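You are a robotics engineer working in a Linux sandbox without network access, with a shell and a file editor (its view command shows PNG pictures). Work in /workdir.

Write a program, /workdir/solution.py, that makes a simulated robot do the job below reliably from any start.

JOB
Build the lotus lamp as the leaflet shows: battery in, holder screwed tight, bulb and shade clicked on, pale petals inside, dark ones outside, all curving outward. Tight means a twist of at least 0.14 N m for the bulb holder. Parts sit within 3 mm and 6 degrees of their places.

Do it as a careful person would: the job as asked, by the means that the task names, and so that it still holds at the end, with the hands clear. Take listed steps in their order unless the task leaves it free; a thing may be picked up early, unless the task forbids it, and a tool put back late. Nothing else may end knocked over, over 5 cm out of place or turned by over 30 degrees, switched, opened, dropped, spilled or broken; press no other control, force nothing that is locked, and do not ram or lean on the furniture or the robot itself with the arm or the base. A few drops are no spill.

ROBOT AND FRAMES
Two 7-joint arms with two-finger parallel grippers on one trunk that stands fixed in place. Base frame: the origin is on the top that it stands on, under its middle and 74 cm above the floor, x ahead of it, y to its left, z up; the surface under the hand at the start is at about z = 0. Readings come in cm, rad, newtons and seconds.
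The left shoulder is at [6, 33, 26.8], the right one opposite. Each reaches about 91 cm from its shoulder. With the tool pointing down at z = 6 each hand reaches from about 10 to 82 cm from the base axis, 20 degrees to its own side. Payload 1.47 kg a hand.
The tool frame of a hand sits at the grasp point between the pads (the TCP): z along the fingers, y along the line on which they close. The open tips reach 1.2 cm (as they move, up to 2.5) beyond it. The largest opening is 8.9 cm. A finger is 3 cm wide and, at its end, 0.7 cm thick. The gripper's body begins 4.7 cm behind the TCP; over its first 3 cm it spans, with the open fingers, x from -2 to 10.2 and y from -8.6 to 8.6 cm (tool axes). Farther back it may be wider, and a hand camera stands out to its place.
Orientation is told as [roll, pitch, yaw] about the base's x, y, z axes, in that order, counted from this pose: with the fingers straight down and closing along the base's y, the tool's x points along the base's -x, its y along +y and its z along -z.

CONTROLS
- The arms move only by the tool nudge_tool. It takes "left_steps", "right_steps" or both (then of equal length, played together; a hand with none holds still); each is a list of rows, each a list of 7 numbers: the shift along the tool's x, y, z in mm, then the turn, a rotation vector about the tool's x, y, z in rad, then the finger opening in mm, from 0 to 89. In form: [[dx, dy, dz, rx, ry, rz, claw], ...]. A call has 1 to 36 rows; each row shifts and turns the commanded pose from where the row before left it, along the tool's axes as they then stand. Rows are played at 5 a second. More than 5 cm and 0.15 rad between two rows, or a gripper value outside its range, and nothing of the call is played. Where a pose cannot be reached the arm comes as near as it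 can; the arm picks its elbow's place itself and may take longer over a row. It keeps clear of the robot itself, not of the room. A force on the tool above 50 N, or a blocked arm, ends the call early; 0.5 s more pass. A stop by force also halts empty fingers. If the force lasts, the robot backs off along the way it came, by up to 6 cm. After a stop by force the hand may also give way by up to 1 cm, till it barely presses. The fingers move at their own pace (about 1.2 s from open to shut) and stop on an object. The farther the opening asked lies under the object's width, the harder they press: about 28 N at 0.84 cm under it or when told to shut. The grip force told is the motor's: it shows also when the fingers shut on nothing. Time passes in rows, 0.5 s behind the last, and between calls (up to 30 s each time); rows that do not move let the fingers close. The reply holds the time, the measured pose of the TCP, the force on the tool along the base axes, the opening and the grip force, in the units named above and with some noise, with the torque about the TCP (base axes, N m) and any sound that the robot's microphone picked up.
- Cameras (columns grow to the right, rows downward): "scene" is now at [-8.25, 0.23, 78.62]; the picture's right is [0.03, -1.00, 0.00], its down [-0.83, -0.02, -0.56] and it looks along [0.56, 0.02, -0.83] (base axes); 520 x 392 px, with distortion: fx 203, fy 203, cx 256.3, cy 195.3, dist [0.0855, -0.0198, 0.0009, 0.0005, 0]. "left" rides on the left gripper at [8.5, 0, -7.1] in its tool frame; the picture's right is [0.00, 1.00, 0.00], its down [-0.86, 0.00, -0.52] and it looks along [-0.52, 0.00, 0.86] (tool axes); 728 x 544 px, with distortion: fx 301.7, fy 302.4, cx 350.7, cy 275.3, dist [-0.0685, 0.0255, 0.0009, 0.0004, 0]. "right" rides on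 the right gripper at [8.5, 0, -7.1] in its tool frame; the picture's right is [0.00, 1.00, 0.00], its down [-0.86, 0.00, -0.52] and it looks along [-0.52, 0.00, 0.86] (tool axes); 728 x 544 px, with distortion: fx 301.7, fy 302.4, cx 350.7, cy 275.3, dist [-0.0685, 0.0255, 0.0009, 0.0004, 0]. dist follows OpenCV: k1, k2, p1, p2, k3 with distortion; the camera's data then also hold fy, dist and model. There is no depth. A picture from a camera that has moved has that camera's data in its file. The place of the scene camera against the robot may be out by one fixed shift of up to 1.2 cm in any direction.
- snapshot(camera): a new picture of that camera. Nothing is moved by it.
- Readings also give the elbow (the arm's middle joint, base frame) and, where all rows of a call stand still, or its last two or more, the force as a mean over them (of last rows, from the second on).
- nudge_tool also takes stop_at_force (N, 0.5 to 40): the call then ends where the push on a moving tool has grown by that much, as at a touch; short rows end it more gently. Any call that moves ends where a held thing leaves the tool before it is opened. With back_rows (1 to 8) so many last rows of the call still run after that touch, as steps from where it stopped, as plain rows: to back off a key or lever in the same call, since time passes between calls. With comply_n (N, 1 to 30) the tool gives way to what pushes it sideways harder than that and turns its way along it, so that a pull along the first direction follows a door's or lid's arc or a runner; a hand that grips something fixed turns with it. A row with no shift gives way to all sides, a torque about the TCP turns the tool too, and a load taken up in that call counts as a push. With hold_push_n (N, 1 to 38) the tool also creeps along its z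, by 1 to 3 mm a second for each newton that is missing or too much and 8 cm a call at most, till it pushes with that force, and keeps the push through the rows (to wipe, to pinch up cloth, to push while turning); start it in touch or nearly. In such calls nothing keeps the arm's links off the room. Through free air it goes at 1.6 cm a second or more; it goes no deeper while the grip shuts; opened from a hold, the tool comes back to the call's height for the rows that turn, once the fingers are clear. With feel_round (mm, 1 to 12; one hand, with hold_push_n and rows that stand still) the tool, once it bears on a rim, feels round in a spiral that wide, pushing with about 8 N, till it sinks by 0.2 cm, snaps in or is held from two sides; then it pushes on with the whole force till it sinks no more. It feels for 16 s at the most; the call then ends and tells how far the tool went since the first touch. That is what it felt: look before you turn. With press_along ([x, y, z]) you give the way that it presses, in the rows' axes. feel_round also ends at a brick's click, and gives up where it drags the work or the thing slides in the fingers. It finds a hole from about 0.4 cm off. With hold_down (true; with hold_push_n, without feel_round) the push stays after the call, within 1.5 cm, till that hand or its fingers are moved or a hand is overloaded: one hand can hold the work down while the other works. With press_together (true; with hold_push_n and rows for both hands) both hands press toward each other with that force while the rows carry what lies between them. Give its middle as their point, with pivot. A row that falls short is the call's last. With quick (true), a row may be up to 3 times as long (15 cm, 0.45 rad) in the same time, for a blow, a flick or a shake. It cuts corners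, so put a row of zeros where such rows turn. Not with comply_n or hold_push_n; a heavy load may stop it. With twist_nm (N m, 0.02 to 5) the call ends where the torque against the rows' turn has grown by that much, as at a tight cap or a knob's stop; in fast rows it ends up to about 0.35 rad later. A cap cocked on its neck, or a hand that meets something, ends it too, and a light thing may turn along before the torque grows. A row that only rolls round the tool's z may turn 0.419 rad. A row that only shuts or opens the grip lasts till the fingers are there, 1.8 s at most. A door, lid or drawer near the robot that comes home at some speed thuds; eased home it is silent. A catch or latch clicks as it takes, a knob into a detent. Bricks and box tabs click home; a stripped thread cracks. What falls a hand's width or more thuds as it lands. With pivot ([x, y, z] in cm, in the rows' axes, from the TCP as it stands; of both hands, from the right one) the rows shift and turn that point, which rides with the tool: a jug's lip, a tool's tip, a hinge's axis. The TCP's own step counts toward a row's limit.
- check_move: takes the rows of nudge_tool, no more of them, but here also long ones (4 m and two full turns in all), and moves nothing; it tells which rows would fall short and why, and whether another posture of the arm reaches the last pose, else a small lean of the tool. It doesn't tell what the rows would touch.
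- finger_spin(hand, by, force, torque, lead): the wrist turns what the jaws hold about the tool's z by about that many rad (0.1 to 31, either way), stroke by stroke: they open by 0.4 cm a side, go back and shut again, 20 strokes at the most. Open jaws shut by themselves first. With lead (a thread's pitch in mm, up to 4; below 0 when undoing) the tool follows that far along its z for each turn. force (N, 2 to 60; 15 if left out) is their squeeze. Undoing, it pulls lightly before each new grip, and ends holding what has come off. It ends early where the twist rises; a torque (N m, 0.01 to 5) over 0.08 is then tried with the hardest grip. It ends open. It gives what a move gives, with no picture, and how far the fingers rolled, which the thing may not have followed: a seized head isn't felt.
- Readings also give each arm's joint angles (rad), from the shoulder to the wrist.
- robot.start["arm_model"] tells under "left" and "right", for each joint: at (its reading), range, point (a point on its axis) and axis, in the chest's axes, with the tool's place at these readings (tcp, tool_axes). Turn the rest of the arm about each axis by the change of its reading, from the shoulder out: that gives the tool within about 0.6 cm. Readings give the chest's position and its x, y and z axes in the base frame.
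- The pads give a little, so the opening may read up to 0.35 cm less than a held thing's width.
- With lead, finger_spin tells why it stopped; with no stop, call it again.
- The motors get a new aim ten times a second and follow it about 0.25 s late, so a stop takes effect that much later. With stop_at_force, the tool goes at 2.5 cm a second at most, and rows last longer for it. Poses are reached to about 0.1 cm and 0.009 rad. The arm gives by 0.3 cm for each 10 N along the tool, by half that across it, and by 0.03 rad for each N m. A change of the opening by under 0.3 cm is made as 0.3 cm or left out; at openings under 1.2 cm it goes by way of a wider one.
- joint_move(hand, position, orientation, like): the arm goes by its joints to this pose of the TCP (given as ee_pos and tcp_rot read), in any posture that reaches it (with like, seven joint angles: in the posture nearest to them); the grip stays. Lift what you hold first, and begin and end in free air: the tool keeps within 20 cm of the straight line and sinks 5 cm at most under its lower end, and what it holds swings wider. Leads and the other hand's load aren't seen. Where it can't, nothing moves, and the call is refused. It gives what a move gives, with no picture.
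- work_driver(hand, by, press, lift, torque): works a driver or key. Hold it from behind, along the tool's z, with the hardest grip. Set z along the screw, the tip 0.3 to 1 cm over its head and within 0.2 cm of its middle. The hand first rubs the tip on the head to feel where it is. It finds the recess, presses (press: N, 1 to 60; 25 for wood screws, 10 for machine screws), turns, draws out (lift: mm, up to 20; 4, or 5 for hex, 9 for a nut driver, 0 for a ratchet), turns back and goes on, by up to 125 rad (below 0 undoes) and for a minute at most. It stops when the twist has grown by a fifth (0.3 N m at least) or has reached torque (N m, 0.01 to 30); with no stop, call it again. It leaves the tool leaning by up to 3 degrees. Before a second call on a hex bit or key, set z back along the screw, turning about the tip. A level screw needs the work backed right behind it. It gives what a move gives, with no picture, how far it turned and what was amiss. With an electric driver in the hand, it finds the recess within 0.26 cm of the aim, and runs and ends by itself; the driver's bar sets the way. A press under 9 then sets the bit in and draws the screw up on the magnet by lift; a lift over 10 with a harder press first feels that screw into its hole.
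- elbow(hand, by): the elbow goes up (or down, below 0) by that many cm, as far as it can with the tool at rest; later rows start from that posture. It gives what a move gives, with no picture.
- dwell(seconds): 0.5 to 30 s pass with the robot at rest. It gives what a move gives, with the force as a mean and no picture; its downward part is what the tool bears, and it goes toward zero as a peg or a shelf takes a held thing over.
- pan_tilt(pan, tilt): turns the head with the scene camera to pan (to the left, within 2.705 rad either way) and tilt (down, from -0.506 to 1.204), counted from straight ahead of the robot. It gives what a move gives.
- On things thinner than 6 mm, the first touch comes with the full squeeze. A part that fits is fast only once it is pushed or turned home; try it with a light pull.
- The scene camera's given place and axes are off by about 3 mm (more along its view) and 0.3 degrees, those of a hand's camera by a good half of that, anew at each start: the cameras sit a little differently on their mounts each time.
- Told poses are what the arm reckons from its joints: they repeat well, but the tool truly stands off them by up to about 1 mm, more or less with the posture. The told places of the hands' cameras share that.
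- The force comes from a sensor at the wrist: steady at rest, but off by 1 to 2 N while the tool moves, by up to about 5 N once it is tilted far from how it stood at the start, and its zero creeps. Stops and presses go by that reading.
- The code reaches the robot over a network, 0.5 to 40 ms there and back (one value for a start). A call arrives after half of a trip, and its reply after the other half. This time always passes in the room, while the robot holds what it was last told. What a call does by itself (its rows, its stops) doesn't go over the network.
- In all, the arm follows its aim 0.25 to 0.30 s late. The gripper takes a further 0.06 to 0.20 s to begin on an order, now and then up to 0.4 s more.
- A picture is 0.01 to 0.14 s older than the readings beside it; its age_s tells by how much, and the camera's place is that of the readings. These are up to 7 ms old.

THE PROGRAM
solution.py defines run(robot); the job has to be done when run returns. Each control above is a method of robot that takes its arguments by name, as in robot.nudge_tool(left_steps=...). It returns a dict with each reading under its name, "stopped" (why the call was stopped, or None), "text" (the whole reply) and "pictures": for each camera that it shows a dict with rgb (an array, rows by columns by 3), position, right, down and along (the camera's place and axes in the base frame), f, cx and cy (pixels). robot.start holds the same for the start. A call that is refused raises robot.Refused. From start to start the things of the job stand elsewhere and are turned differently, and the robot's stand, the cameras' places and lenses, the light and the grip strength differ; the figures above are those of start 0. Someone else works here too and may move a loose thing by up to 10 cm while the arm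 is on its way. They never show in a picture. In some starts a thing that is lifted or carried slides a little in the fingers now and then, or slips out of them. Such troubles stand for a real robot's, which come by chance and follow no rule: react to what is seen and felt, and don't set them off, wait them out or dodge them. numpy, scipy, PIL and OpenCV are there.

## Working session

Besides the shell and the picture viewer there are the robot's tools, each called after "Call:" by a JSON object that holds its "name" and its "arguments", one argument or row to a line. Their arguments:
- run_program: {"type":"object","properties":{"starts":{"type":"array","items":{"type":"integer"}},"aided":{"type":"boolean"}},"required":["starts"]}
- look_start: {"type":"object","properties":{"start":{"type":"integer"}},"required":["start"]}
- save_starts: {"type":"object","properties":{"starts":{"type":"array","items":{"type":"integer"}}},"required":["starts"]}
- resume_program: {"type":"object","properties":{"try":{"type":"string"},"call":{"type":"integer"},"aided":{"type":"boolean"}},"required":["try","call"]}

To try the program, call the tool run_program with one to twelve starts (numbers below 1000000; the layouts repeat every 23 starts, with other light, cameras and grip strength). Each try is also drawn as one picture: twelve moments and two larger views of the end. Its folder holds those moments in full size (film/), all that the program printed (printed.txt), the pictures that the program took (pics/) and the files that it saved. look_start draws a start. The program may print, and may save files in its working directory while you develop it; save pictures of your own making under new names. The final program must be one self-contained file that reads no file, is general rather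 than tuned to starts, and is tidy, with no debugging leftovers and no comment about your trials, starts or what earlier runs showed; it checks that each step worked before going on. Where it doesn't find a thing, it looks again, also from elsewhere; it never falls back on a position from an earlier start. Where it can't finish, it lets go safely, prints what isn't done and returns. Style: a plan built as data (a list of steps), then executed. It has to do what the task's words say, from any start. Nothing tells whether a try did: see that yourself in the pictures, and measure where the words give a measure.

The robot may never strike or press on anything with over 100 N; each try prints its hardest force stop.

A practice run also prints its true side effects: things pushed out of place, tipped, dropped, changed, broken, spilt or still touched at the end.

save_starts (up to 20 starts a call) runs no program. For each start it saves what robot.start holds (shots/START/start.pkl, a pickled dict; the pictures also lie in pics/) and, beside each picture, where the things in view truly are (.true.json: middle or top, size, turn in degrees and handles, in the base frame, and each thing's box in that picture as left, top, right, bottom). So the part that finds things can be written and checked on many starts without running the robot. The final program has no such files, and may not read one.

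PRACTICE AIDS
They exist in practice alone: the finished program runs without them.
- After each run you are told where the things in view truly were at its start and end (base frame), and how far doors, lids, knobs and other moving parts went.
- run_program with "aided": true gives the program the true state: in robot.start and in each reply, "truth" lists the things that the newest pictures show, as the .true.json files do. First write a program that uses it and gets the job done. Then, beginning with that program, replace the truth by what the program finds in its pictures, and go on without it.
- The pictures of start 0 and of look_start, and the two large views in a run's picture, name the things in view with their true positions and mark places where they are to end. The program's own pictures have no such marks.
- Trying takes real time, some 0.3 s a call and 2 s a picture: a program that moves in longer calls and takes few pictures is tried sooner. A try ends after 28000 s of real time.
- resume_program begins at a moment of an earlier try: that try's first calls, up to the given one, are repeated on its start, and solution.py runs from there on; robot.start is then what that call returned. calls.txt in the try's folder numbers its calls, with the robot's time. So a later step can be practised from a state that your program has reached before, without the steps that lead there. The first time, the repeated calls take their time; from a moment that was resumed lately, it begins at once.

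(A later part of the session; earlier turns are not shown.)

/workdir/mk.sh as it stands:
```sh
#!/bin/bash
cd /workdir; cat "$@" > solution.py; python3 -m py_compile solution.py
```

```bash
cd /workdir; cat dev/devlib.py dev/log.py; ./mk.sh src/*.py && cd dev && time python3 t_plan.py 036_start101 2>&1 | tail -30
```

```text
# ======== development aids (not part of the final program)
import sys, time, pickle, warnings, traceback, resource
warnings.filterwarnings('ignore')
np.set_printoptions(precision=2, suppress=True, linewidth=170)
class Spy:
    """Logs every call to log.txt."""
    def __init__(s, robot):
        s.r = robot; s.start = robot.start; s.Refused = robot.Refused; s.n = 0; s.truth = None; s.last = robot.start
        s.out = sys.stdout; sys.stdout = open('log.txt', 'w', buffering=1)
    def __getattr__(s, name):
        f = getattr(s.r, name)
        def g(**k):
            s.n += 1
            try: r = f(**k)
            except s.Refused as e:
                print(f'#{s.n} {name} REFUSED {e}', {a: np.round(b, 3).tolist() if isinstance(b, list) else b for a, b in k.items()} if name == 'joint_move' else '', s.last[k['hand'] + '_joint angles'] if 'hand' in k else ''); s.n -= 1; raise
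            s.truth = r.get('truth')
            if name == 'snapshot': print(f'#{s.n} snap {k["camera"]} cpu{time.process_time():.0f}'); return r
            if 'clock' not in r: return r
            hs = [h for h in ('left', 'right') if h + '_steps' in k or k.get('hand') == h]
            opt = {a: b for a, b in k.items() if not a.endswith('_steps') and a not in ('hand', 'position', 'orientation', 'like')}
            extra = [l for l in r['text'].split('\n') if not l.startswith(('left_', 'right_', 'chest', 'head', 'clock', 'left joints', 'right joints', 'truth'))]
            print(f'#{s.n} t{r["clock"]} {name[:5]}', *[f'{h[0].upper()} {r[h+"_ee_pos"]} {r[h+"_tcp_rot"]} F{r[h+"_wrist_force"]} w{r[h+"_gripper_width"]} g{r[h+"_gripper_force"]}' + f' T{r[h+"_wrist_torque"][2]} q{np.round(r[h+"_joint angles"],2)}' for h in hs], opt or '', ' | '.join(extra)[:330])
            s.last = r
            return r
        return g
_look = Arm.look
def _saved_look(self):
    v = _look(self); r = self.body.robot
    meta = {k: x for k, x in v.__dict__.items() if k not in ('rgb', 'free', 'framed')}
    meta.update(n=r.n, cam=self.name, tool=self.pose, width=self.width, truth=r.truth, png=cv2.imencode('.png', v.free)[1])
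    v.n = r.n
    with open('views.pk', 'ab') as f: pickle.dump(meta, f)
    return v
Arm.look = _saved_look

# ---- logging of the program's own findings (development only)
import os
SPY = None
def terr(thing, pose=None):
    pose = np.eye(4) if pose is None else pose
    T = pose @ thing.pose; mid = carry(T, thing.kind.shape.middle)
    c = [t for t in SPY.truth or [] if t['name'][:4] == thing.kind.name[:4]]
    if not c: return ''
    t = min(c, key=lambda t: np.linalg.norm(mid - t['centre']))
    return f'err{mid - t["centre"]} dtilt{np.degrees(np.arccos(np.clip(T[2,2],-1,1))) - t.get("tilt", 0):.0f}' + (f' dyaw{(np.degrees(np.arctan2(T[1,0],T[0,0])) - t["yaw"] + 180) % 360 - 180:.0f}' if thing.kind.is_petal else '')
def dump(tag, **k):
    with open('things.pk', 'ab') as f: pickle.dump(dict(k, tag=tag, n=SPY.n), f)
def wrap(cls, name, before=None, after=None):
    f = getattr(cls, name)
    def g(*a, **k):
        if before: before(*a, **k)
        r = f(*a, **k)
        if after: after(r, *a, **k)
        return r
    setattr(cls, name, g)
def rv(T): return np.degrees(unspin(T[:3, :3])).round(0)
def pack(t): return t and (t.kind.name, t.pose, t.support)
def _step(s, st):
    global BUILDER
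    BUILDER = s
    print(f'RES ==== {st.title} t{s.body.reply["clock"]} n{SPY.n} cpu{time.process_time():.0f}')
    save_state()
def save_state():
    s = BUILDER; b = s.bench
    with open('states.pk', 'ab') as f: pickle.dump(dict(n=SPY.n, base=b.base, board=b.board, loose=[pack(t) for t in b.loose], done={k.title: pack(t) for k, t in s.done.items()}, fresh=b.fresh,
        arms={a.name: (a.mount, a.offset, a.target, a.opening, pack(a.held), a.grasp and a.grasp.__dict__) for a in b.arms}), f)
wrap(Builder, 'carry_out', _step)
wrap(Builder, 'bring', lambda *a: (print(f'RES bring n{SPY.n}'), save_state()))
wrap(Builder, 'recover', lambda *a: save_state())
class Enough(BaseException): pass
def _enough(s, t, attempt):
    if attempt > 5 or s.body.reply['clock'] > 2100 or attempt > 1 and 'tight' in str(t): raise Enough()
wrap(Builder, 'recover', _enough)
wrap(Builder, 'recover', lambda s, t, a: print(f'RES !!!! {type(t).__name__} {t}', '' if isinstance(t, Trouble) else 'RES EXC ' + ''.join(traceback.format_exception(t))))
wrap(Fetcher, 'pick', lambda s, arm, th, g, path: print(f'RES pick {arm.name} {th.kind.name} {th.middle} w{g.width:.1f}/{g.opening:.1f} at{inverse(g.hold)[:3,3]} tilt{np.arccos(-g.pose[2,2]):.2f} m{g.merit:.2f} end{g.by_end}'))
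wrap(Fetcher, 'put_down', lambda s, arm, **k: print('RES put_down', k))
wrap(Fetcher, "push", lambda s, th: print(f'RES drag {th.kind.name} {th.middle} n{SPY.n}'), lambda r, s, th: print('RES dragged', r))
wrap(Fetcher, 'hand_over', lambda s, arm: print('RES hand_over'))
wrap(Fetcher, 'show', lambda s, arm, *a: print('RES show', a))
wrap(Builder, 'tighten', None, lambda r, s, arm: print('RES tighten', r))
wrap(Bench, 'look_for_base', lambda s: print('RES look_for_base'))
wrap(Arm, 'feel_round', lambda s: print('RES feel_round'))
wrap(Builder, 'take_back', lambda s, *a: print('RES take_back', a[3:]))
wrap(Fetcher, 'upside_down', None, lambda r, *a: print('RES upside_down', r))
wrap(Arm, 'bear', None, lambda r, s, g, *a, **k: print(f'RES   bear {(s.pose - g)[:3, 3]} F{s.force}'))
def _stocked(r, s, views, centre, span, margin):
    print(f'RES stock {centre} {[sum(t.kind is k for t in s.loose) for k in KINDS]} cpu{time.process_time():.0f} mem{resource.getrusage(0).ru_maxrss//1024}')
    dump('stock', base=s.base, loose=[(t.kind.name, t.pose, t.support) for t in s.loose], views=[v.n for v in views if v], centre=centre, span=span)
    if not os.path.exists('found.pk'): pickle.dump((s.base, [(t.kind.name, t.pose, t.support) for t in s.loose]), open('found.pk', 'wb'))
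wrap(Bench, 'take_stock', None, _stocked)
def _located(r, s):
    print('RES base', s.base[:3, 3], rv(s.base), [a.offset for a in s.arms])
    pickle.dump((s.base, {a.name: (a.mount, a.offset) for a in s.arms}), open('cal.pk', 'wb'))
wrap(Bench, 'locate', None, _located)
_fb = Bench.follow_base
def _follow(s, view):
    b = s.base; r = _fb(s, view); print('RES base moved', (s.base - b)[:3, 3], rv(inverse(b) @ s.base), 'same' * (b is s.base)); return r
Bench.follow_base = _follow
_settle = settle
def settle(thing, views, *a, **k):
    r = _settle(thing, views, *a, **k)
    who = sys._getframe(1).f_code.co_name
    if who not in ('confirm', 'standing_petals', '<listcomp>', '<genexpr>'):
        print(f'RES   {who} s{r.support:.2f} fill{filled(r, views[-1:])[1]:.2f} d{r.middle - thing.middle} r{rv(inverse(thing.pose) @ r.pose)} {terr(r)}')
        dump(who, kind=thing.kind.name, before=thing.pose, after=r.pose, views=[v.n for v in views])
    return r
_fih = fit_in_hand
def fit_in_hand(thing, views, play):
    r = _fih(thing, views, play); fr = sys._getframe(1)
    while fr.f_code.co_name[0] == '<': fr = fr.f_back
    arm = fr.f_locals['self']
    print(f'RES   {fr.f_back.f_code.co_name}.{fr.f_code.co_name} {len(views)}v s{r.support:.2f} foot{(r.pose - thing.pose)[:3,3]} r{rv(r.pose @ inverse(thing.pose))} {terr(r, arm.pose)}')
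    dump('hand', kind=thing.kind.name, before=thing.pose, after=r.pose, views=[v.n for v in views], tool=arm.pose, play=play, arm=arm.name)
    return r
wrap(Arm, 'feel', None, lambda r, s, *a, **k: print(f'RES   feel short{r:.2f} F{s.force}'))
wrap(Builder, 'touch', None, lambda r, s, *a, **k: print(f'RES   touch height{r:.2f} snaps{s.body.snaps}'))
wrap(Builder, 'lower', None, lambda r, s, arm, st, seat: print(f'RES   lowered {(inverse(s.bench.base @ seat) @ arm.pose @ arm.held.pose)[:3,3]} F{arm.force} w{arm.width}'))
_sq = Fetcher.squeeze
def _squeeze(arm, kind, width):
    r = _sq(arm, kind, width); print(f'RES   squeeze {r} w{arm.width}/{width:.2f} g{arm.grip_force}'); return r
Fetcher.squeeze = staticmethod(_squeeze)
_run = run
START = int(os.getcwd().split('start')[-1])
RESUME = None
def load_state(b, run, n):
    f = open(f'/workdir/runs/{run}/states.pk', 'rb')
    while True:
        s = pickle.load(f)
        if s['n'] == n: break
    KD = {k.name: k for k in KINDS}; un = lambda t: t and Thing(KD[t[0]], t[1], t[2]); bench = b.bench
    bench.board = s.get('board', s['base'])
    bench.base, bench.loose, bench.fresh, bench.surveyed = s['base'], [un(t) for t in s['loose']], s['fresh'], True
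    b.done = {st: un(s['done'][st.title]) for st in PLAN if st.title in s['done']}; bench.fitted = list(b.done.values())
    for a in bench.arms:
        a.mount, a.offset, a.target, a.opening, held, g = s['arms'][a.name]; a.held, a.grasp = un(held), g and Grasp(**g)
    bench.update(); SPY.n = n
    return b
def run(robot):
    global SPY, PLAN
    SPY = robot = Spy(robot)
    PLAN = subset(PLAN)
    if RESUME:
        init = Builder.__init__
        def loaded(s, r): init(s, r); load_state(s, *RESUME)
        Builder.__init__ = loaded; Bench.locate = lambda s: None
        survey = Bench.survey
        def skip(s): Bench.survey = survey
        Bench.survey = skip
    try: _run(robot)
    except Enough: print('gave up early')
    except Exception: print('RES EXC', traceback.format_exc())
    print(f'RES end cpu{time.process_time():.0f} mem{resource.getrusage(0).ru_maxrss//1024}')
    sys.stdout = robot.out
    L = open('log.txt').read().split('\n')
    print(sum('====' in l for l in L), 'steps', sum('!!!!' in l for l in L), 'troubles', 'EXC' * any('RES EXC' in l for l in L), L[-3][:60], L[-2])
def subset(P): return P
   drag dark petal [37.12 44.3   1.26] True [-2.5   4.33  0.  ]
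036_start101 20 t 1114 calls 659 cpu 45 picks 24 worst merits [0.95 0.95 1.06 1.3 ]
real	0m43.375s
user	0m45.325s
sys	0m0.108s
```

```bash
cd /workdir; cat src/60_hands.py src/50_bench.py
```

```text
# ---------------------------------------------------------------------------- getting a part in hand

class Fetcher:
    """Gets parts off the table and into the grasp that they are fitted with."""

    def __init__(self, bench, lamp):
        self.bench, self.lamp = bench, lamp           # lamp: all the parts, fitted, in the frame of its base
        self.failures, self.misses = [], []           # grasps that have failed, and arms that didn't get to the place
        self.pushes = []                              # where parts have been pushed

    def laden(self):
        return next((arm for arm in self.bench.arms if arm.held), None)

    def fetch(self, home):
        """Returns the arm that holds a part by its end, of the kind that belongs in this place."""
        kind, arm = home.kind, self.laden()
        if arm and arm.held.kind is not kind:
            self.put_down(arm)
            arm = None
        if not arm:
            self.make_way(home)
            arm = self.pick_one(home)
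        if not arm.grasp.by_end:
            arm = self.hand_over(arm)
        if kind is BATTERY_KIND and self.upside_down(arm):
            arm.held = turned_over(arm.held)
            arm.grasp = Grasp(arm.grasp.pose, arm.held.pose, kind.width, False)
            arm = self.hand_over(arm)
        if kind is BULB_KIND:
            self.show(arm)
        return arm

    def upside_down(self, arm):
        """Whether the battery's print shows that it is held by its foot."""
        sign = print_upright(arm.look(), arm.pose @ arm.held.pose)
        for angle in (np.pi / 2, 0, np.pi):
            if abs(sign) < 0.05:
                sign += print_upright(self.show(arm, [angle])[-1], arm.pose @ arm.held.pose)
        return sign < -0.03

    def show(self, arm, angles=None):
        """Holds the part up, turned by one of the angles, and inspects it: a petal by its face, a round part between the fingers."""
        angles = angles or ((0, np.pi, 0.5, -0.5, 2.6, -2.6) if arm.held.kind.is_petal else (1.57, -1.57, 1.3, -1.3, 1.85, -1.85))
        arm.other.rest()
        spot = self.bench.board @ shift(0, 12 * arm.side, 20)
        arm.choose([[spot @ turn(EZ, arm.side * angle) @ inverse(arm.held.pose)] for angle in angles])
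        return self.inspect(arm)

    @staticmethod
    def inspect(arm):
        """Has both cameras see how the part sits in the hand; returns the views."""
        middle, views = carry(arm.pose, arm.held.middle), [arm.look()]
        for x, y in ((0, 19), (9, 16), (-9, 16)):
            if len(views) < 2:
                view = arm.other.watch(middle + (x, -y * arm.side, 9), middle, (0, np.pi))
                views += [view] if view else []
        arm.measure(views)
        return views

    def hemmed_in(self, thing, kinds):
        """Whether the thing will lose its good grasps when the parts of these kinds are fitted."""
        def best(points):
            return max([grasp.merit for grasp in rank_grasps(thing, points, self.bench.floor)], default=-9)

        if self.bench.from_lamp(thing) > 25:
            return False
        fixtures = self.bench.fixtures()
        later = best(np.concatenate([fixtures] + [carry(self.bench.base, part.points) for part in self.lamp if part.kind in kinds]))
        return later < 1 and later < best(fixtures) - 0.2

    def make_way(self, home):
        """Sets aside the loose parts of other kinds that lie where a part is to be fitted, or would be hemmed in."""
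        column = cKDTree(home.points[:, :2])
        for thing in list(self.bench.loose):
            if thing.kind is not home.kind and thing in self.bench.loose:
                high = thing.points[thing.points[:, 2] > 4.2, :2]
                if column.query(high)[0].min(initial=9) < 0.5 or self.hemmed_in(thing, KINDS[:KINDS.index(thing.kind)]):
                    choice = self.choose([thing])
                    if choice:
                        self.put_down(self.pick(*choice))

    def pick_one(self, home):
        """Picks up the handiest part for this place; if there is none, it sets aside or pushes what it can, to make one."""
        bench, kind = self.bench, home.kind

        def uncovered(group):
            return [thing for thing in group if not covering(thing, bench.loose)]

        def promising(group):
            return [thing for thing in uncovered(group)
                    if sum(cdist([pose[:3, 3]], thing.points).min() < 3.5 for pose in self.failures) < 3]

        for _ in range(4):
            things = [thing for thing in bench.loose if thing.kind is kind]
            if not things:
                raise Missing(f'no {kind.name} is to be seen')
            covers = [cover for thing in things for cover in covering(thing, bench.loose)]
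            covers += [upper for cover in covers for upper in covering(cover, bench.loose)]
            neighbours = [other for other in bench.loose for thing in things
                          if other is not thing and cKDTree(thing.points).query(other.points)[0].min() < 2]
            for group, place in ((promising(things), home), (promising(covers), None), (promising(neighbours), None),
                                 (promising(things), None), (None, None), (things, home), (covers + things, None)):
                choice = group and self.choose(group, place)
                if choice and place:
                    return self.pick(*choice)
                if choice:
                    self.put_down(self.pick(*choice), across=choice[1] in things)
                if choice or group is None and any(self.push(thing) for thing in uncovered(things + covers)):
                    break
            else:
                break
        raise Missing(f'no {kind.name} can be grasped')

    def choose(self, things, home=None):
        """The best arm, thing, grasp and path, to fit the thing at its home or just to move it; None if there is none.

        Things near the lamp go first, before it grows over them.
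        """
        bench, scored, fitting = self.bench, [], dict.fromkeys(self.bench.arms, 0.0)
        for arm in bench.arms if home else ():
            ends = [home.pose @ place @ end for place in (shift(), shift(0, 3, 6.5)) for end in home.kind.end_grasps()]
            fitting[arm] = arm.postures(ends)[1].min(1).reshape(2, -1).max(0).min() + 6 * self.misses.count(arm)
        urgent = {thing: len(things) > 1 and self.hemmed_in(thing, KINDS[:KINDS.index(thing.kind) + 1]) for thing in things}
        for rank, thing in enumerate(sorted(urgent, key=lambda thing: (not urgent[thing], bench.from_lamp(thing)))):
            ranked = rank_grasps(thing, bench.solids(thing), bench.floor)
            cover = sum(overlap(thing, other)[0] for other in covering(thing, bench.loose))
            for arm in bench.arms:
                grasps = [grasp for grasp in ranked if arm.may_reach(grasp.pose) and arm.side * thing.middle[1] > -22]
                grasps = [grasp for grasp in grasps[:30] + grasps[30::max(1, len(grasps) // 60)]
                          if not home or leads_on(thing.kind, grasp)]
                strains = arm.postures([grasp.pose for grasp in grasps])[1].min(1) if grasps else []
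                for grasp, strain in zip(grasps, strains):
                    misses = sum(apart(grasp.pose, pose)[0] < 1.5 for pose in self.failures)
                    cost = 0.4 * (strain + fitting[arm if grasp.by_end else arm.other]) + 0.6 * misses + 6 * cover
                    cost += 0.05 * rank - 1.5 * urgent[thing] - 0.01 * min(arm.side * thing.middle[1], 10)
                    scored += [(grasp.merit - cost, arm, thing, grasp)] if np.isfinite(cost) else []
            scored.sort(key=lambda entry: -entry[0])
            if scored and scored[0][0] > 1.2:
                choice = self.first_in_reach(scored)
                if choice:
                    return choice
                scored = []
        return self.first_in_reach(scored)

    def first_in_reach(self, scored):
        for _, arm, thing, grasp in scored[:6] + scored[6:80:5]:
            arm.other.rest()
            for path in self.approaches(grasp):
                if arm.way(path[0], path[1:]) is not None:
                    return arm, thing, grasp, path
        return None

    def approaches(self, grasp):
        """Paths into the grasp that begin where the open hand is clear of everything.

        The first is straight; the second leans, which spares the elbow when the part is near or far.
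        """
        solids, centre = self.bench.solids(), shift(*grasp.pose[:3, 3])
        solids = solids[(solids[:, 2] > 5) & (np.linalg.norm(solids - grasp.pose[:3, 3], axis=1) < 35)]
        for lean in [0] + [0.35] * int(centre[0, 3] < 36) + [-0.35] * int(centre[0, 3] > 56):
            poses = [centre @ turn(EY, lean) @ inverse(centre) @ grasp.pose @ shift(z=-back) for back in (11, 14, 17)]
            clear = (pose for pose in poses if box_gaps(hand_boxes(FULL_OPEN), carry(inverse(pose), solids)).min(initial=9) > 1.5)
            yield [next(clear, poses[-1]), grasp.pose @ shift(z=-4.5), grasp.pose]

    def pick(self, arm, thing, grasp, path):
        """Takes the thing, looking at it twice on the way down, and lifts it."""
        bench, hold, views = self.bench, grasp.hold, []
        arm.travel(path, FULL_OPEN)
        for reaches in ((12, 8, 5, 3, 2, 2), (7, 5, 3, 2, 2)):
            if views:
                arm.grip(grasp.opening)
                self.approach(arm, thing.pose @ inverse(hold) @ shift(z=-4.5), thing)
            view = arm.look()
            views.append(bench.before(view, thing))
            seen = settle(thing, views, reaches, (0.4, 0.1))
            full = filled(seen, views[-1:])[1] > (0.5 if thing.kind.is_petal else 0.35)
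            if seen.support < 0.3 or not full or np.linalg.norm(seen.middle - thing.middle) > 1.3:
                self.failures.append(grasp.pose)
                raise Changed(f'the {thing.kind.name} is not where it was', thing.middle)
            rivals = [] if thing.kind is BATTERY_KIND else [settle(turned_over(seen), views, (14, 10, 7, 5, 3, 2, 2))]
            thing.pose = foremost([seen] + rivals, 0.07).pose
            if thing.pose is not seen.pose:
                raise Trouble(f'the {thing.kind.name} lies the other way round')
            if len(views) == 1 and not bench.fresh and bench.surprising(view, thing.middle):
                raise Changed(f'something has come to lie near the {thing.kind.name}', thing.middle)
        goal = thing.pose @ inverse(hold)
        room = headroom(goal @ shift(z=tip_reach(grasp.width)), grasp.width, grasp.opening, bench.floor)
        goal = shift(z=np.clip(0.05 - room, 0, 0.3)) @ goal
        bench.fresh = False
        arm.slide(goal @ shift(z=-3.5), must=True)
        short = arm.feel(goal, 4)
        if short > 0.7 or not self.squeeze(arm, thing.kind, grasp.width):
            self.failures.append(grasp.pose)
            raise Changed(f'the {thing.kind.name} was missed', thing.middle)
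        hold = inverse(arm.pose) @ thing.pose if short else hold
        bench.loose.remove(thing)
        bench.update()
        arm.held, arm.grasp = Thing(thing.kind, hold), grasp
        lifted = shift(z=3.5 if thing.pose[2, 2] > 0.8 else 2) @ arm.target
        if arm.slide(lifted, step=0.5, stop_at_force=7):
            arm.check()
            self.failures.append(grasp.pose)
            raise Changed(f'the {thing.kind.name} is stuck', bench.release(arm).middle)
        arm.slide(lifted @ shift(z=-3), shift(z=1) @ path[0])
        arm.check()
        return arm

    @staticmethod
    def approach(arm, goal, thing):
        if arm.ease(goal, 3):
            raise Changed(f'something is in the way to the {thing.kind.name}', thing.middle)

    @staticmethod
    def squeeze(arm, kind, width):
        """Shuts the fingers on a part of this width, no harder than it bears; whether they hold it."""
        arm.grip(max(width - kind.squeeze, 0.15))
        if arm.grip_force < 6 and width > 1:
            arm.grip(arm.opening - 0.31)
        return arm.holds and -0.55 < arm.width - width < 0.45

    def hand_over(self, giver):
        """Passes the part to the other hand, which takes it by its end."""
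        taker, kind = giver.other, giver.held.kind
        taker.rest()
        ends = self.hold_out(giver, list(second_grasps(kind, giver.grasp)))
        views = [giver.look()]
        if not giver.make_out(views):
            views = self.inspect(giver)
        goals = [giver.pose @ giver.held.pose @ end for end in ends]
        best = next((i for i, goal in enumerate(goals) if taker.travel([goal @ shift(z=-7), goal], kind.width + 1.6)), None)
        if best is None:
            raise Trouble(f'the {taker.name} hand finds no way to the {kind.name}')
        giver.measure(views + [taker.look()])
        part = giver.pose @ giver.held.pose
        goal = part @ ends[best]
        taker.slide(goal @ shift(z=-4.3), must=True)
        if taker.feel(goal, 4, 0.6) > 1.0 or not self.squeeze(taker, kind, kind.width):
            raise Trouble(f'the {taker.name} hand missed the {kind.name}')
        giver.grip(giver.grasp.width + 1.5)
        taker.held, taker.grasp = Thing(kind, inverse(taker.pose) @ part), Grasp(goal, inverse(ends[best]), kind.width, True)
        giver.held = None
        giver.slide(giver.target @ shift(z=-3))
        giver.slide(giver.target @ shift(z=-5), opening=FULL_OPEN)
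        taker.measure([giver.look(), taker.look()])
        giver.rest()
        return taker

    def hold_out(self, giver, ends):
        """Holds the part out to the other hand, and returns that hand's end grasps, the handiest first."""
        hold, kind = giver.held.pose, giver.held.kind
        if not ends:
            raise Awkward(f'the {kind.name} is not held so that it can be passed on')
        tips = hold @ kind.tips
        offer = inverse(aim(-tips[:3, 2], (-0.2, 0, 1), tips[:3, 3]))
        head_on = tips[2, 2] < -0.8
        options = list(itertools.product((12, 0) if head_on else (17, 12), (0.08, 0.25) if head_on else (0.55, 0.8), (0, 0.6, -0.6)))
        poses = [aim((0, -giver.side * np.cos(rise), np.sin(rise)), -EZ, carry(self.bench.board, (0, giver.side * y, 22)))
                 @ turn(EZ, roll) @ offer for y, rise, roll in options]
        costs = giver.other.postures([pose @ hold @ end for pose in poses for end in ends])[1].min(1).reshape(len(poses), -1)
        costs += [0 if kind.is_petal else 8 * abs((hold @ end)[1, 1]) for end in ends]
        best = giver.choose([[pose] for pose in poses], costs.min(1) + [abs(roll) - 0.1 * y for y, _, roll in options], 8)
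        if best is None:
            raise Awkward(f'the hands find no place to pass the {kind.name}')
        return [ends[i] for i in np.argsort(costs[best])[:4]]

    def push(self, thing):
        """Pushes a part to a handier spot with the sides of the fingertips; whether there was a way."""
        bench, arm, plans, costs = self.bench, self.bench.arm_for(thing.middle), [], []
< truncated lines 269-271 >
...um(np.linalg.norm(pose[:3, 3] - spot) < 1.5 for spot in self.pushes)
                cost = 3 * repeats + 0.4 * (opening == 0) - self.prospect(arm, thing, length * way)
                corner = shift(1.5, 0, tip_reach(opening))
                for lean, flip in itertools.product((0, 0.35), (0, np.pi)):
                    start, end = (pose @ shift(x) @ corner @ turn(EY, -lean) @ inverse(corner) @ turn(EZ, flip)
                                  for x in (-0.8, length))
                    plans.append(([shift(z=9) @ start, start, end], opening, pose[:3, 3], length * way))
                    costs.append(5 * (cost + lean) + arm.postures([start])[1].min())
        arm.other.rest()
        best = arm.choose([path for path, *_ in plans], np.array(costs), 12) if plans else None
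        if best is None:
            return False
        (_, start, _), opening, spot, move = plans[best]
        self.failures, bench.fresh = [], False
        self.pushes.append(spot)
        arm.grip(opening)
        arm.slide(shift(z=4) @ start, must=True)
        if arm.feel(start, 3) < 0.4:
            arm.feel(shift(*move + 0.8 * unit(move)) @ arm.target, 6, 9, 0.3)
            arm.slide(shift(*-0.5 * unit(move)) @ arm.target)
        arm.slide(shift(z=9) @ arm.target, step=1.5)
        bench.search(thing.middle + move / 2)
        return True

    def strokes(self, thing, way):
        """Level strokes that push the thing this way and touch nothing else: pose at the touch, opening and length."""
        ground = thing.middle + lattice((-12, 12, 61), (-12, 12, 61), (0, 0, 1))
        ground[:, 2] = self.bench.floor(ground) - 0.15
        solids = np.r_[self.bench.solids(thing), ground]
        solids = solids[np.linalg.norm(solids - thing.middle, axis=1) < 30]
        for height, opening in itertools.product(np.arange(0.15, thing.points[:, 2].max() - 0.6, 0.89), (3, 0)):
            pose = aim(-EZ, way, np.r_[thing.middle[:2], height + tip_reach(opening)])
            boxes = np.r_[hand_boxes(opening), np.sort(hand_boxes(opening) * (-1, 1, 1), 1)]
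            touch = sweep(boxes, carry(inverse(pose), thing.points), -0.05)[0].min(initial=99)
            enters, leaves = sweep(boxes, carry(inverse(pose), solids), 0.25)
            free = enters[leaves > touch - 0.8].min(initial=99) - touch
            lengths = [length for length in sorted({min(free, 2.5), min(free, 5)}) if length > 1.5 and touch < 0.5]
            lengths = [length for length in lengths if sweep(boxes, carry(inverse(pose), self.pushed(thing, length * way).points),
                                                             -0.05)[0].min(initial=99) < touch + length + 0.7]
            if lengths:
                return [(pose @ shift(touch), opening, length) for length in lengths]
        return []

    def pushed(self, thing, move):
        """The thing as it would lie after this move, level and on the floor."""
        across = thing.pose[:3, 0]
        level = spin(np.cross(across, unit(across * (1, 1, 0))) * thing.kind.is_petal)
        moved = Thing(thing.kind, frame(level, thing.middle + move) @ shift(*-thing.middle) @ thing.pose)
        moved.pose[2, 3] -= (moved.points[:, 2] - self.bench.floor(moved.points)).min()
        return moved

    def prospect(self, arm, thing, move):
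        """How good a grasp is to be had on the thing once it is pushed by this move, less for what it would run into."""
        bench, solids = self.bench, self.bench.solids(thing)
        swept = np.concatenate([thing.points + share * move for share in (0.25, 0.5, 0.75, 1)])
        gaps, nearest = cKDTree(solids[:, :2]).query(swept[:, :2], 3)
        blocked = ((gaps < 0.5) & (solids[nearest, 2] > swept[:, 2:] + 0.3)).any(1).mean()
        floor, grasps = bench.floor(swept), rank_grasps(self.pushed(thing, move), solids, bench.floor)[:12]
        strains = arm.postures([grasp.pose for grasp in grasps])[1].min(1) if grasps else []
        merit = max([grasp.merit - 0.4 * strain for grasp, strain in zip(grasps, strains)] + [-1])
        return merit - 30 * (blocked + np.mean(floor < 0)) - 3 * np.mean(swept[:, 2] < floor - 0.3) + 0.05 * np.linalg.norm(move)

    def put_down(self, arm, across=False):
        """Lays the part on a free spot of the board or of the table beside it; with across, where the other hand gets at it."""
        bench, thing = self.bench, arm.held
        level = frame(arm.grasp.pose[:3, :3])
        if arm.grasp.by_end:
            level = frame(FINGERS_DOWN) @ turn(EX, 0.8 * np.sign(thing.pose[1, 1]) * thing.kind.is_petal)
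        fingers = lattice((-1.5, 1.5, 3), (-arm.width / 2 - 2, arm.width / 2 + 2, 9), (tip_reach(arm.width), 0, 1))
        taken = cKDTree(bench.solids()[:, :2])
        wanted = [other.points[:, :2] for other in bench.loose if not other.kind.is_petal]
        wanted = cKDTree(np.concatenate(wanted + [[bench.base[:2, 3]]]))
        spots = carry(bench.board, lattice((-10, 16, 14), (-40, 48, 45), (0, 0, 1)))
        spots[:, 2] = bench.floor(spots)
        goals, costs = [], []
        for yaw in np.arange(0, 6.2, np.pi / 6):
            pose = turn(EZ, yaw) @ level
            points = carry(pose, np.r_[thing.points[::4], fingers])
            origin = np.r_[carry(pose, thing.middle)[:2], points[:, 2].min()]
            placed = spots[:, None] + points - origin
            room = np.minimum(taken.query(placed[..., :2], distance_upper_bound=3)[0],
                              wanted.query(placed[..., :2], distance_upper_bound=6)[0] - 2.5).min(1).clip(max=3)
            uneven = np.ptp(bench.floor(placed.reshape(-1, 3)).reshape(len(spots), -1), axis=1) > 0
            from_lamp = np.linalg.norm(spots - bench.base[:3, 3], axis=1)
            cost = 0.03 * np.linalg.norm(spots - arm.pose[:3, 3], axis=1) - 3 * room - 0.4 * from_lamp.clip(max=21)
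            cost += 9 * uneven - 2 * spots[:, 2] + 0.5 * np.maximum(-arm.side * spots[:, 1] - 20, 0)
            cost += across * 0.5 * np.clip(arm.side * spots[:, 1] - 8, 0, 12)
            for i in np.argsort(cost)[:2]:
                goals.append(shift(*spots[i] - origin) @ pose)
                costs.append(cost[i])
        arm.other.rest()
        best = arm.choose([[shift(z=12) @ goal, goal] for goal in goals], np.array(costs), 12)
        if best is None:
            raise Trouble(f'there is no place to put the {thing.kind.name} down')
        arm.slide(shift(z=4) @ goals[best], must=True)
        if arm.feel(goals[best], 3) > 1.5:
            raise Changed(f'something is in the way of laying the {thing.kind.name} down', carry(goals[best], thing.middle))
        spot = bench.release(arm).middle
        arm.slide(arm.target @ shift(z=-6), shift(z=6) @ arm.target @ shift(z=-6))
        bench.search(spot)


# ---------------------------------------------------------------------------- what is on the table

class Bench:
    """What is known of the table: the lamp's base, the loose parts and the parts that are fitted."""

    def __init__(self, body):
        self.body, self.arms = body, list(body.arms.values())
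        self.board, self.base, self.loose, self.fitted = None, None, [], []
        self.surveyed, self.fresh = False, False      # fresh: nothing was touched since the last stock was taken

    def arm_for(self, spot):
        return self.body.arms['left' if spot[1] > 0 else 'right']

    def floor(self, points):
        """The height of the board or the table under the points."""
        return floor_height(carry(inverse(self.board), points))

    def from_lamp(self, thing):
        return np.linalg.norm((thing.middle - self.base[:3, 3])[:2])

    def fixtures(self):
        return np.r_[carry(self.board, FIXTURES), carry(self.base, BASE_POINTS)]

    def solids(self, without=None):
        """Points on all that stands or lies on the table."""
        things = [thing.points for thing in self.loose + self.fitted if thing is not without]
        return np.concatenate([self.fixtures()] + things)

    def update(self):
        """Tells the arms what to keep clear of."""
        blanket = lattice((28, 66, 20), (-48, 48, 49), (3.5, 0, 1))
        if not self.surveyed:
            blanket[np.abs(blanket[:, 1] - self.board[1, 3]) > 17, 2] = 13
        self.body.obstacles = cKDTree(np.r_[self.solids(), blanket])
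        self.body.corner = carry(self.board, ROOM_CORNER)
        self.body.wood = carry(self.board, BOARD)

    def keep_high(self):
        """Keeps the arms high up and their elbows in, while nothing is known of the room."""
        self.body.obstacles = cKDTree(lattice((10, 66, 29), (-48, 48, 49), (16, 0, 1)))
        self.body.corner = np.array([-16, -54, 1.0])

    def locate(self):
        """Finds the lamp's base and, by looking at it, how each hand camera sits and how it renders colours."""
        pictures = self.body.robot.start['pictures']
        base = find_base([View(pictures[arm.name]) for arm in self.arms])
        for y in (8, -8, 22, -22):
            if base is None:
                self.keep_high()
                arm = self.arm_for((0, y))
                view = arm.watch((45, y, 40), (45, y, 0))
                base = view and find_base([view])
        if base is None:
            raise Trouble("the lamp's base is not to be seen")
        self.board = self.base = base
        self.update()
        bases, top = [], carry(self.base, SOCKET_TOP * EZ)
        for arm in self.arms:
            arm.other.rest()
            views = [arm.watch(top + 20 * EZ - 5 * heading(angle), top, [angle + np.pi / 2])
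                     for angle in arm.side * np.array([1.6, np.pi, -1.6])]
            base, arm.mount = calibrate(self.base, [view for view in views if view])
            bases.append(base)
        self.board = self.base = blend(*bases, 0.5)
        for arm, base in zip(self.arms, bases):
            arm.offset = (self.base - base)[:3, 3]
            arm.target = shift(*arm.offset) @ arm.target

    def follow_base(self, view):
        """Corrects the place of the lamp's base, which slides when it is pushed; whether the view bears it out."""
        def moved(base):
            return [Thing(thing.kind, base @ inverse(self.base) @ thing.pose) for thing in self.fitted]

        def fit(base):
            clear = view.behind(moved(base))
            return fit_base(base, [clear], 0.2) if len(RIMS.edges(clear, RIMS, base)[0]) > 30 else (base, 0.0)

        base, support = fit(self.base)
        found = find_base([view], np.arctan2(self.base[1, 0], self.base[0, 0])) if support < 0.6 else None
        if found is not None:
            far, clearer = fit(found)
            base, support = (far, clearer) if clearer > max(support + 0.1, 0.52) else (base, support)
        if support > 0.45:
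            for thing, there in zip(self.fitted, moved(base)):
                thing.pose = there.pose
            self.base = base
            self.update()
        return support > 0.45

    def look_for_base(self):
        """Has an empty hand look at the lamp's base, from one side after another, until it is made out."""
        arm = next(arm for arm in self.arms[::-1] if not arm.held)
        top = carry(self.base, SOCKET_TOP * EZ)
        arm.other.rest()
        for x, y, z in ((0, 0, 26), (10, 12, 19), (-6, 15, 19)):
            view = arm.watch(top + (x, y * arm.side, z), top)
            if view and self.follow_base(view):
                return

    def take_stock(self, views, centre, span, margin):
        """Notes the loose parts that the views show within the span about the centre.

        Those that were known near the rim of that field, or outside of it, are kept.
        """
        def inside(thing):
            return (np.abs(thing.middle[:2] - centre) < np.subtract(span, margin)).all()

        def merged(found):
            return found + [thing for thing in self.loose if not inside(thing) and not any(alike(thing, other) for other in found)]

        def lacking(found):
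            there = merged(found) + self.fitted + [arm.held for arm in self.arms if arm.held]
            return [kind for kind in KINDS if sum(thing.kind is kind for thing in there) < kind.count]

        self.loose = merged(detect([view for view in views if view], self.board, (centre - span, centre + span), lacking,
                                   self.fitted, [thing for thing in self.loose if inside(thing)]))
        self.fresh = self.surveyed = True
        self.update()

    def survey(self, height=30, aside=0):
        """Looks over the whole board and its surroundings, from above."""
        views = []
        for arm in self.arms[::-1]:
            arm.other.rest()
            rows = ((-7, (9, 25, 39)), (3, (33, 17, 0)), (13, (9, 25, 39)))
            for x, y in [(x, y + aside) for x, columns in rows for y in columns if y or arm.side < 0]:
                eye, spot = carry(self.board, [(x, arm.side * y, height), (1.3 * x - 1, arm.side * y, 0)])
                views.append(arm.watch(eye, spot, (-2.2, -np.pi / 2, -0.9)))
        self.take_stock(views, self.board[:2, 3] + (-1, 0), np.array([26, 55 + aside]), 0)

    def search(self, spot):
        """Looks afresh at the surroundings of the spot."""
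        arm = self.arm_for(spot)
        arm = arm.other if arm.held else arm
        arm.other.rest()
        middle = np.r_[np.clip(spot[:2] - self.board[:2, 3], (-8, -42), (12, 42)) + self.board[:2, 3], 0]
        views = [arm.watch(middle + (x, y, 31), (spot[0] + x / 2, spot[1] + y / 2, 0))
                 for x, y in ((-5, -7), (5, -7), (5, 7), (-5, 7))]
        self.take_stock(views, spot[:2], np.array([19, 19]), 8)

    def release(self, arm):
        """Opens the hand a little and returns the part, which is then loose."""
        thing = Thing(arm.held.kind, arm.pose @ arm.held.pose)
        self.loose.append(thing)
        self.fresh, arm.held = False, None
        arm.grip(arm.width + 1.2)
        self.update()
        return thing

    def before(self, view, thing):
        """The view without the tall parts that stand before the thing."""
        top, distance = thing.points[:, 2].max(), np.linalg.norm(thing.middle - view.place)
        return view.behind([other for other in self.loose + self.fitted if other is not thing
                            and other.points[:, 2].max() > top + 1
                            and np.linalg.norm(other.points - view.place, axis=1).min() < distance - 1])

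    def surprising(self, view, spot):
        """Whether the view shows a petal near the spot that isn't known to be there."""
        ground = spot + lattice((-7, 7, 29), (-7, 7, 29), (0, 0, 1))
        local = carry(inverse(self.board), ground)
        pixels = view.project(ground)
        purple = (view.colours(pixels)[:, 0] > 0.35) & (sample(view.behind(self.loose + self.fitted).free, pixels) > 0)
        purple &= (np.abs(local[:, 1]) < 51) & ((local[:, 0] > -16) | (np.abs(local[:, 1]) > 27))
        return ndimage.binary_erosion(purple.reshape(29, 29), np.ones((3, 3))).sum() > 3
```

```bash
cd /workdir; ./mk.sh src/*.py dev/devlib.py dev/log.py
```

```text
(no output)
```

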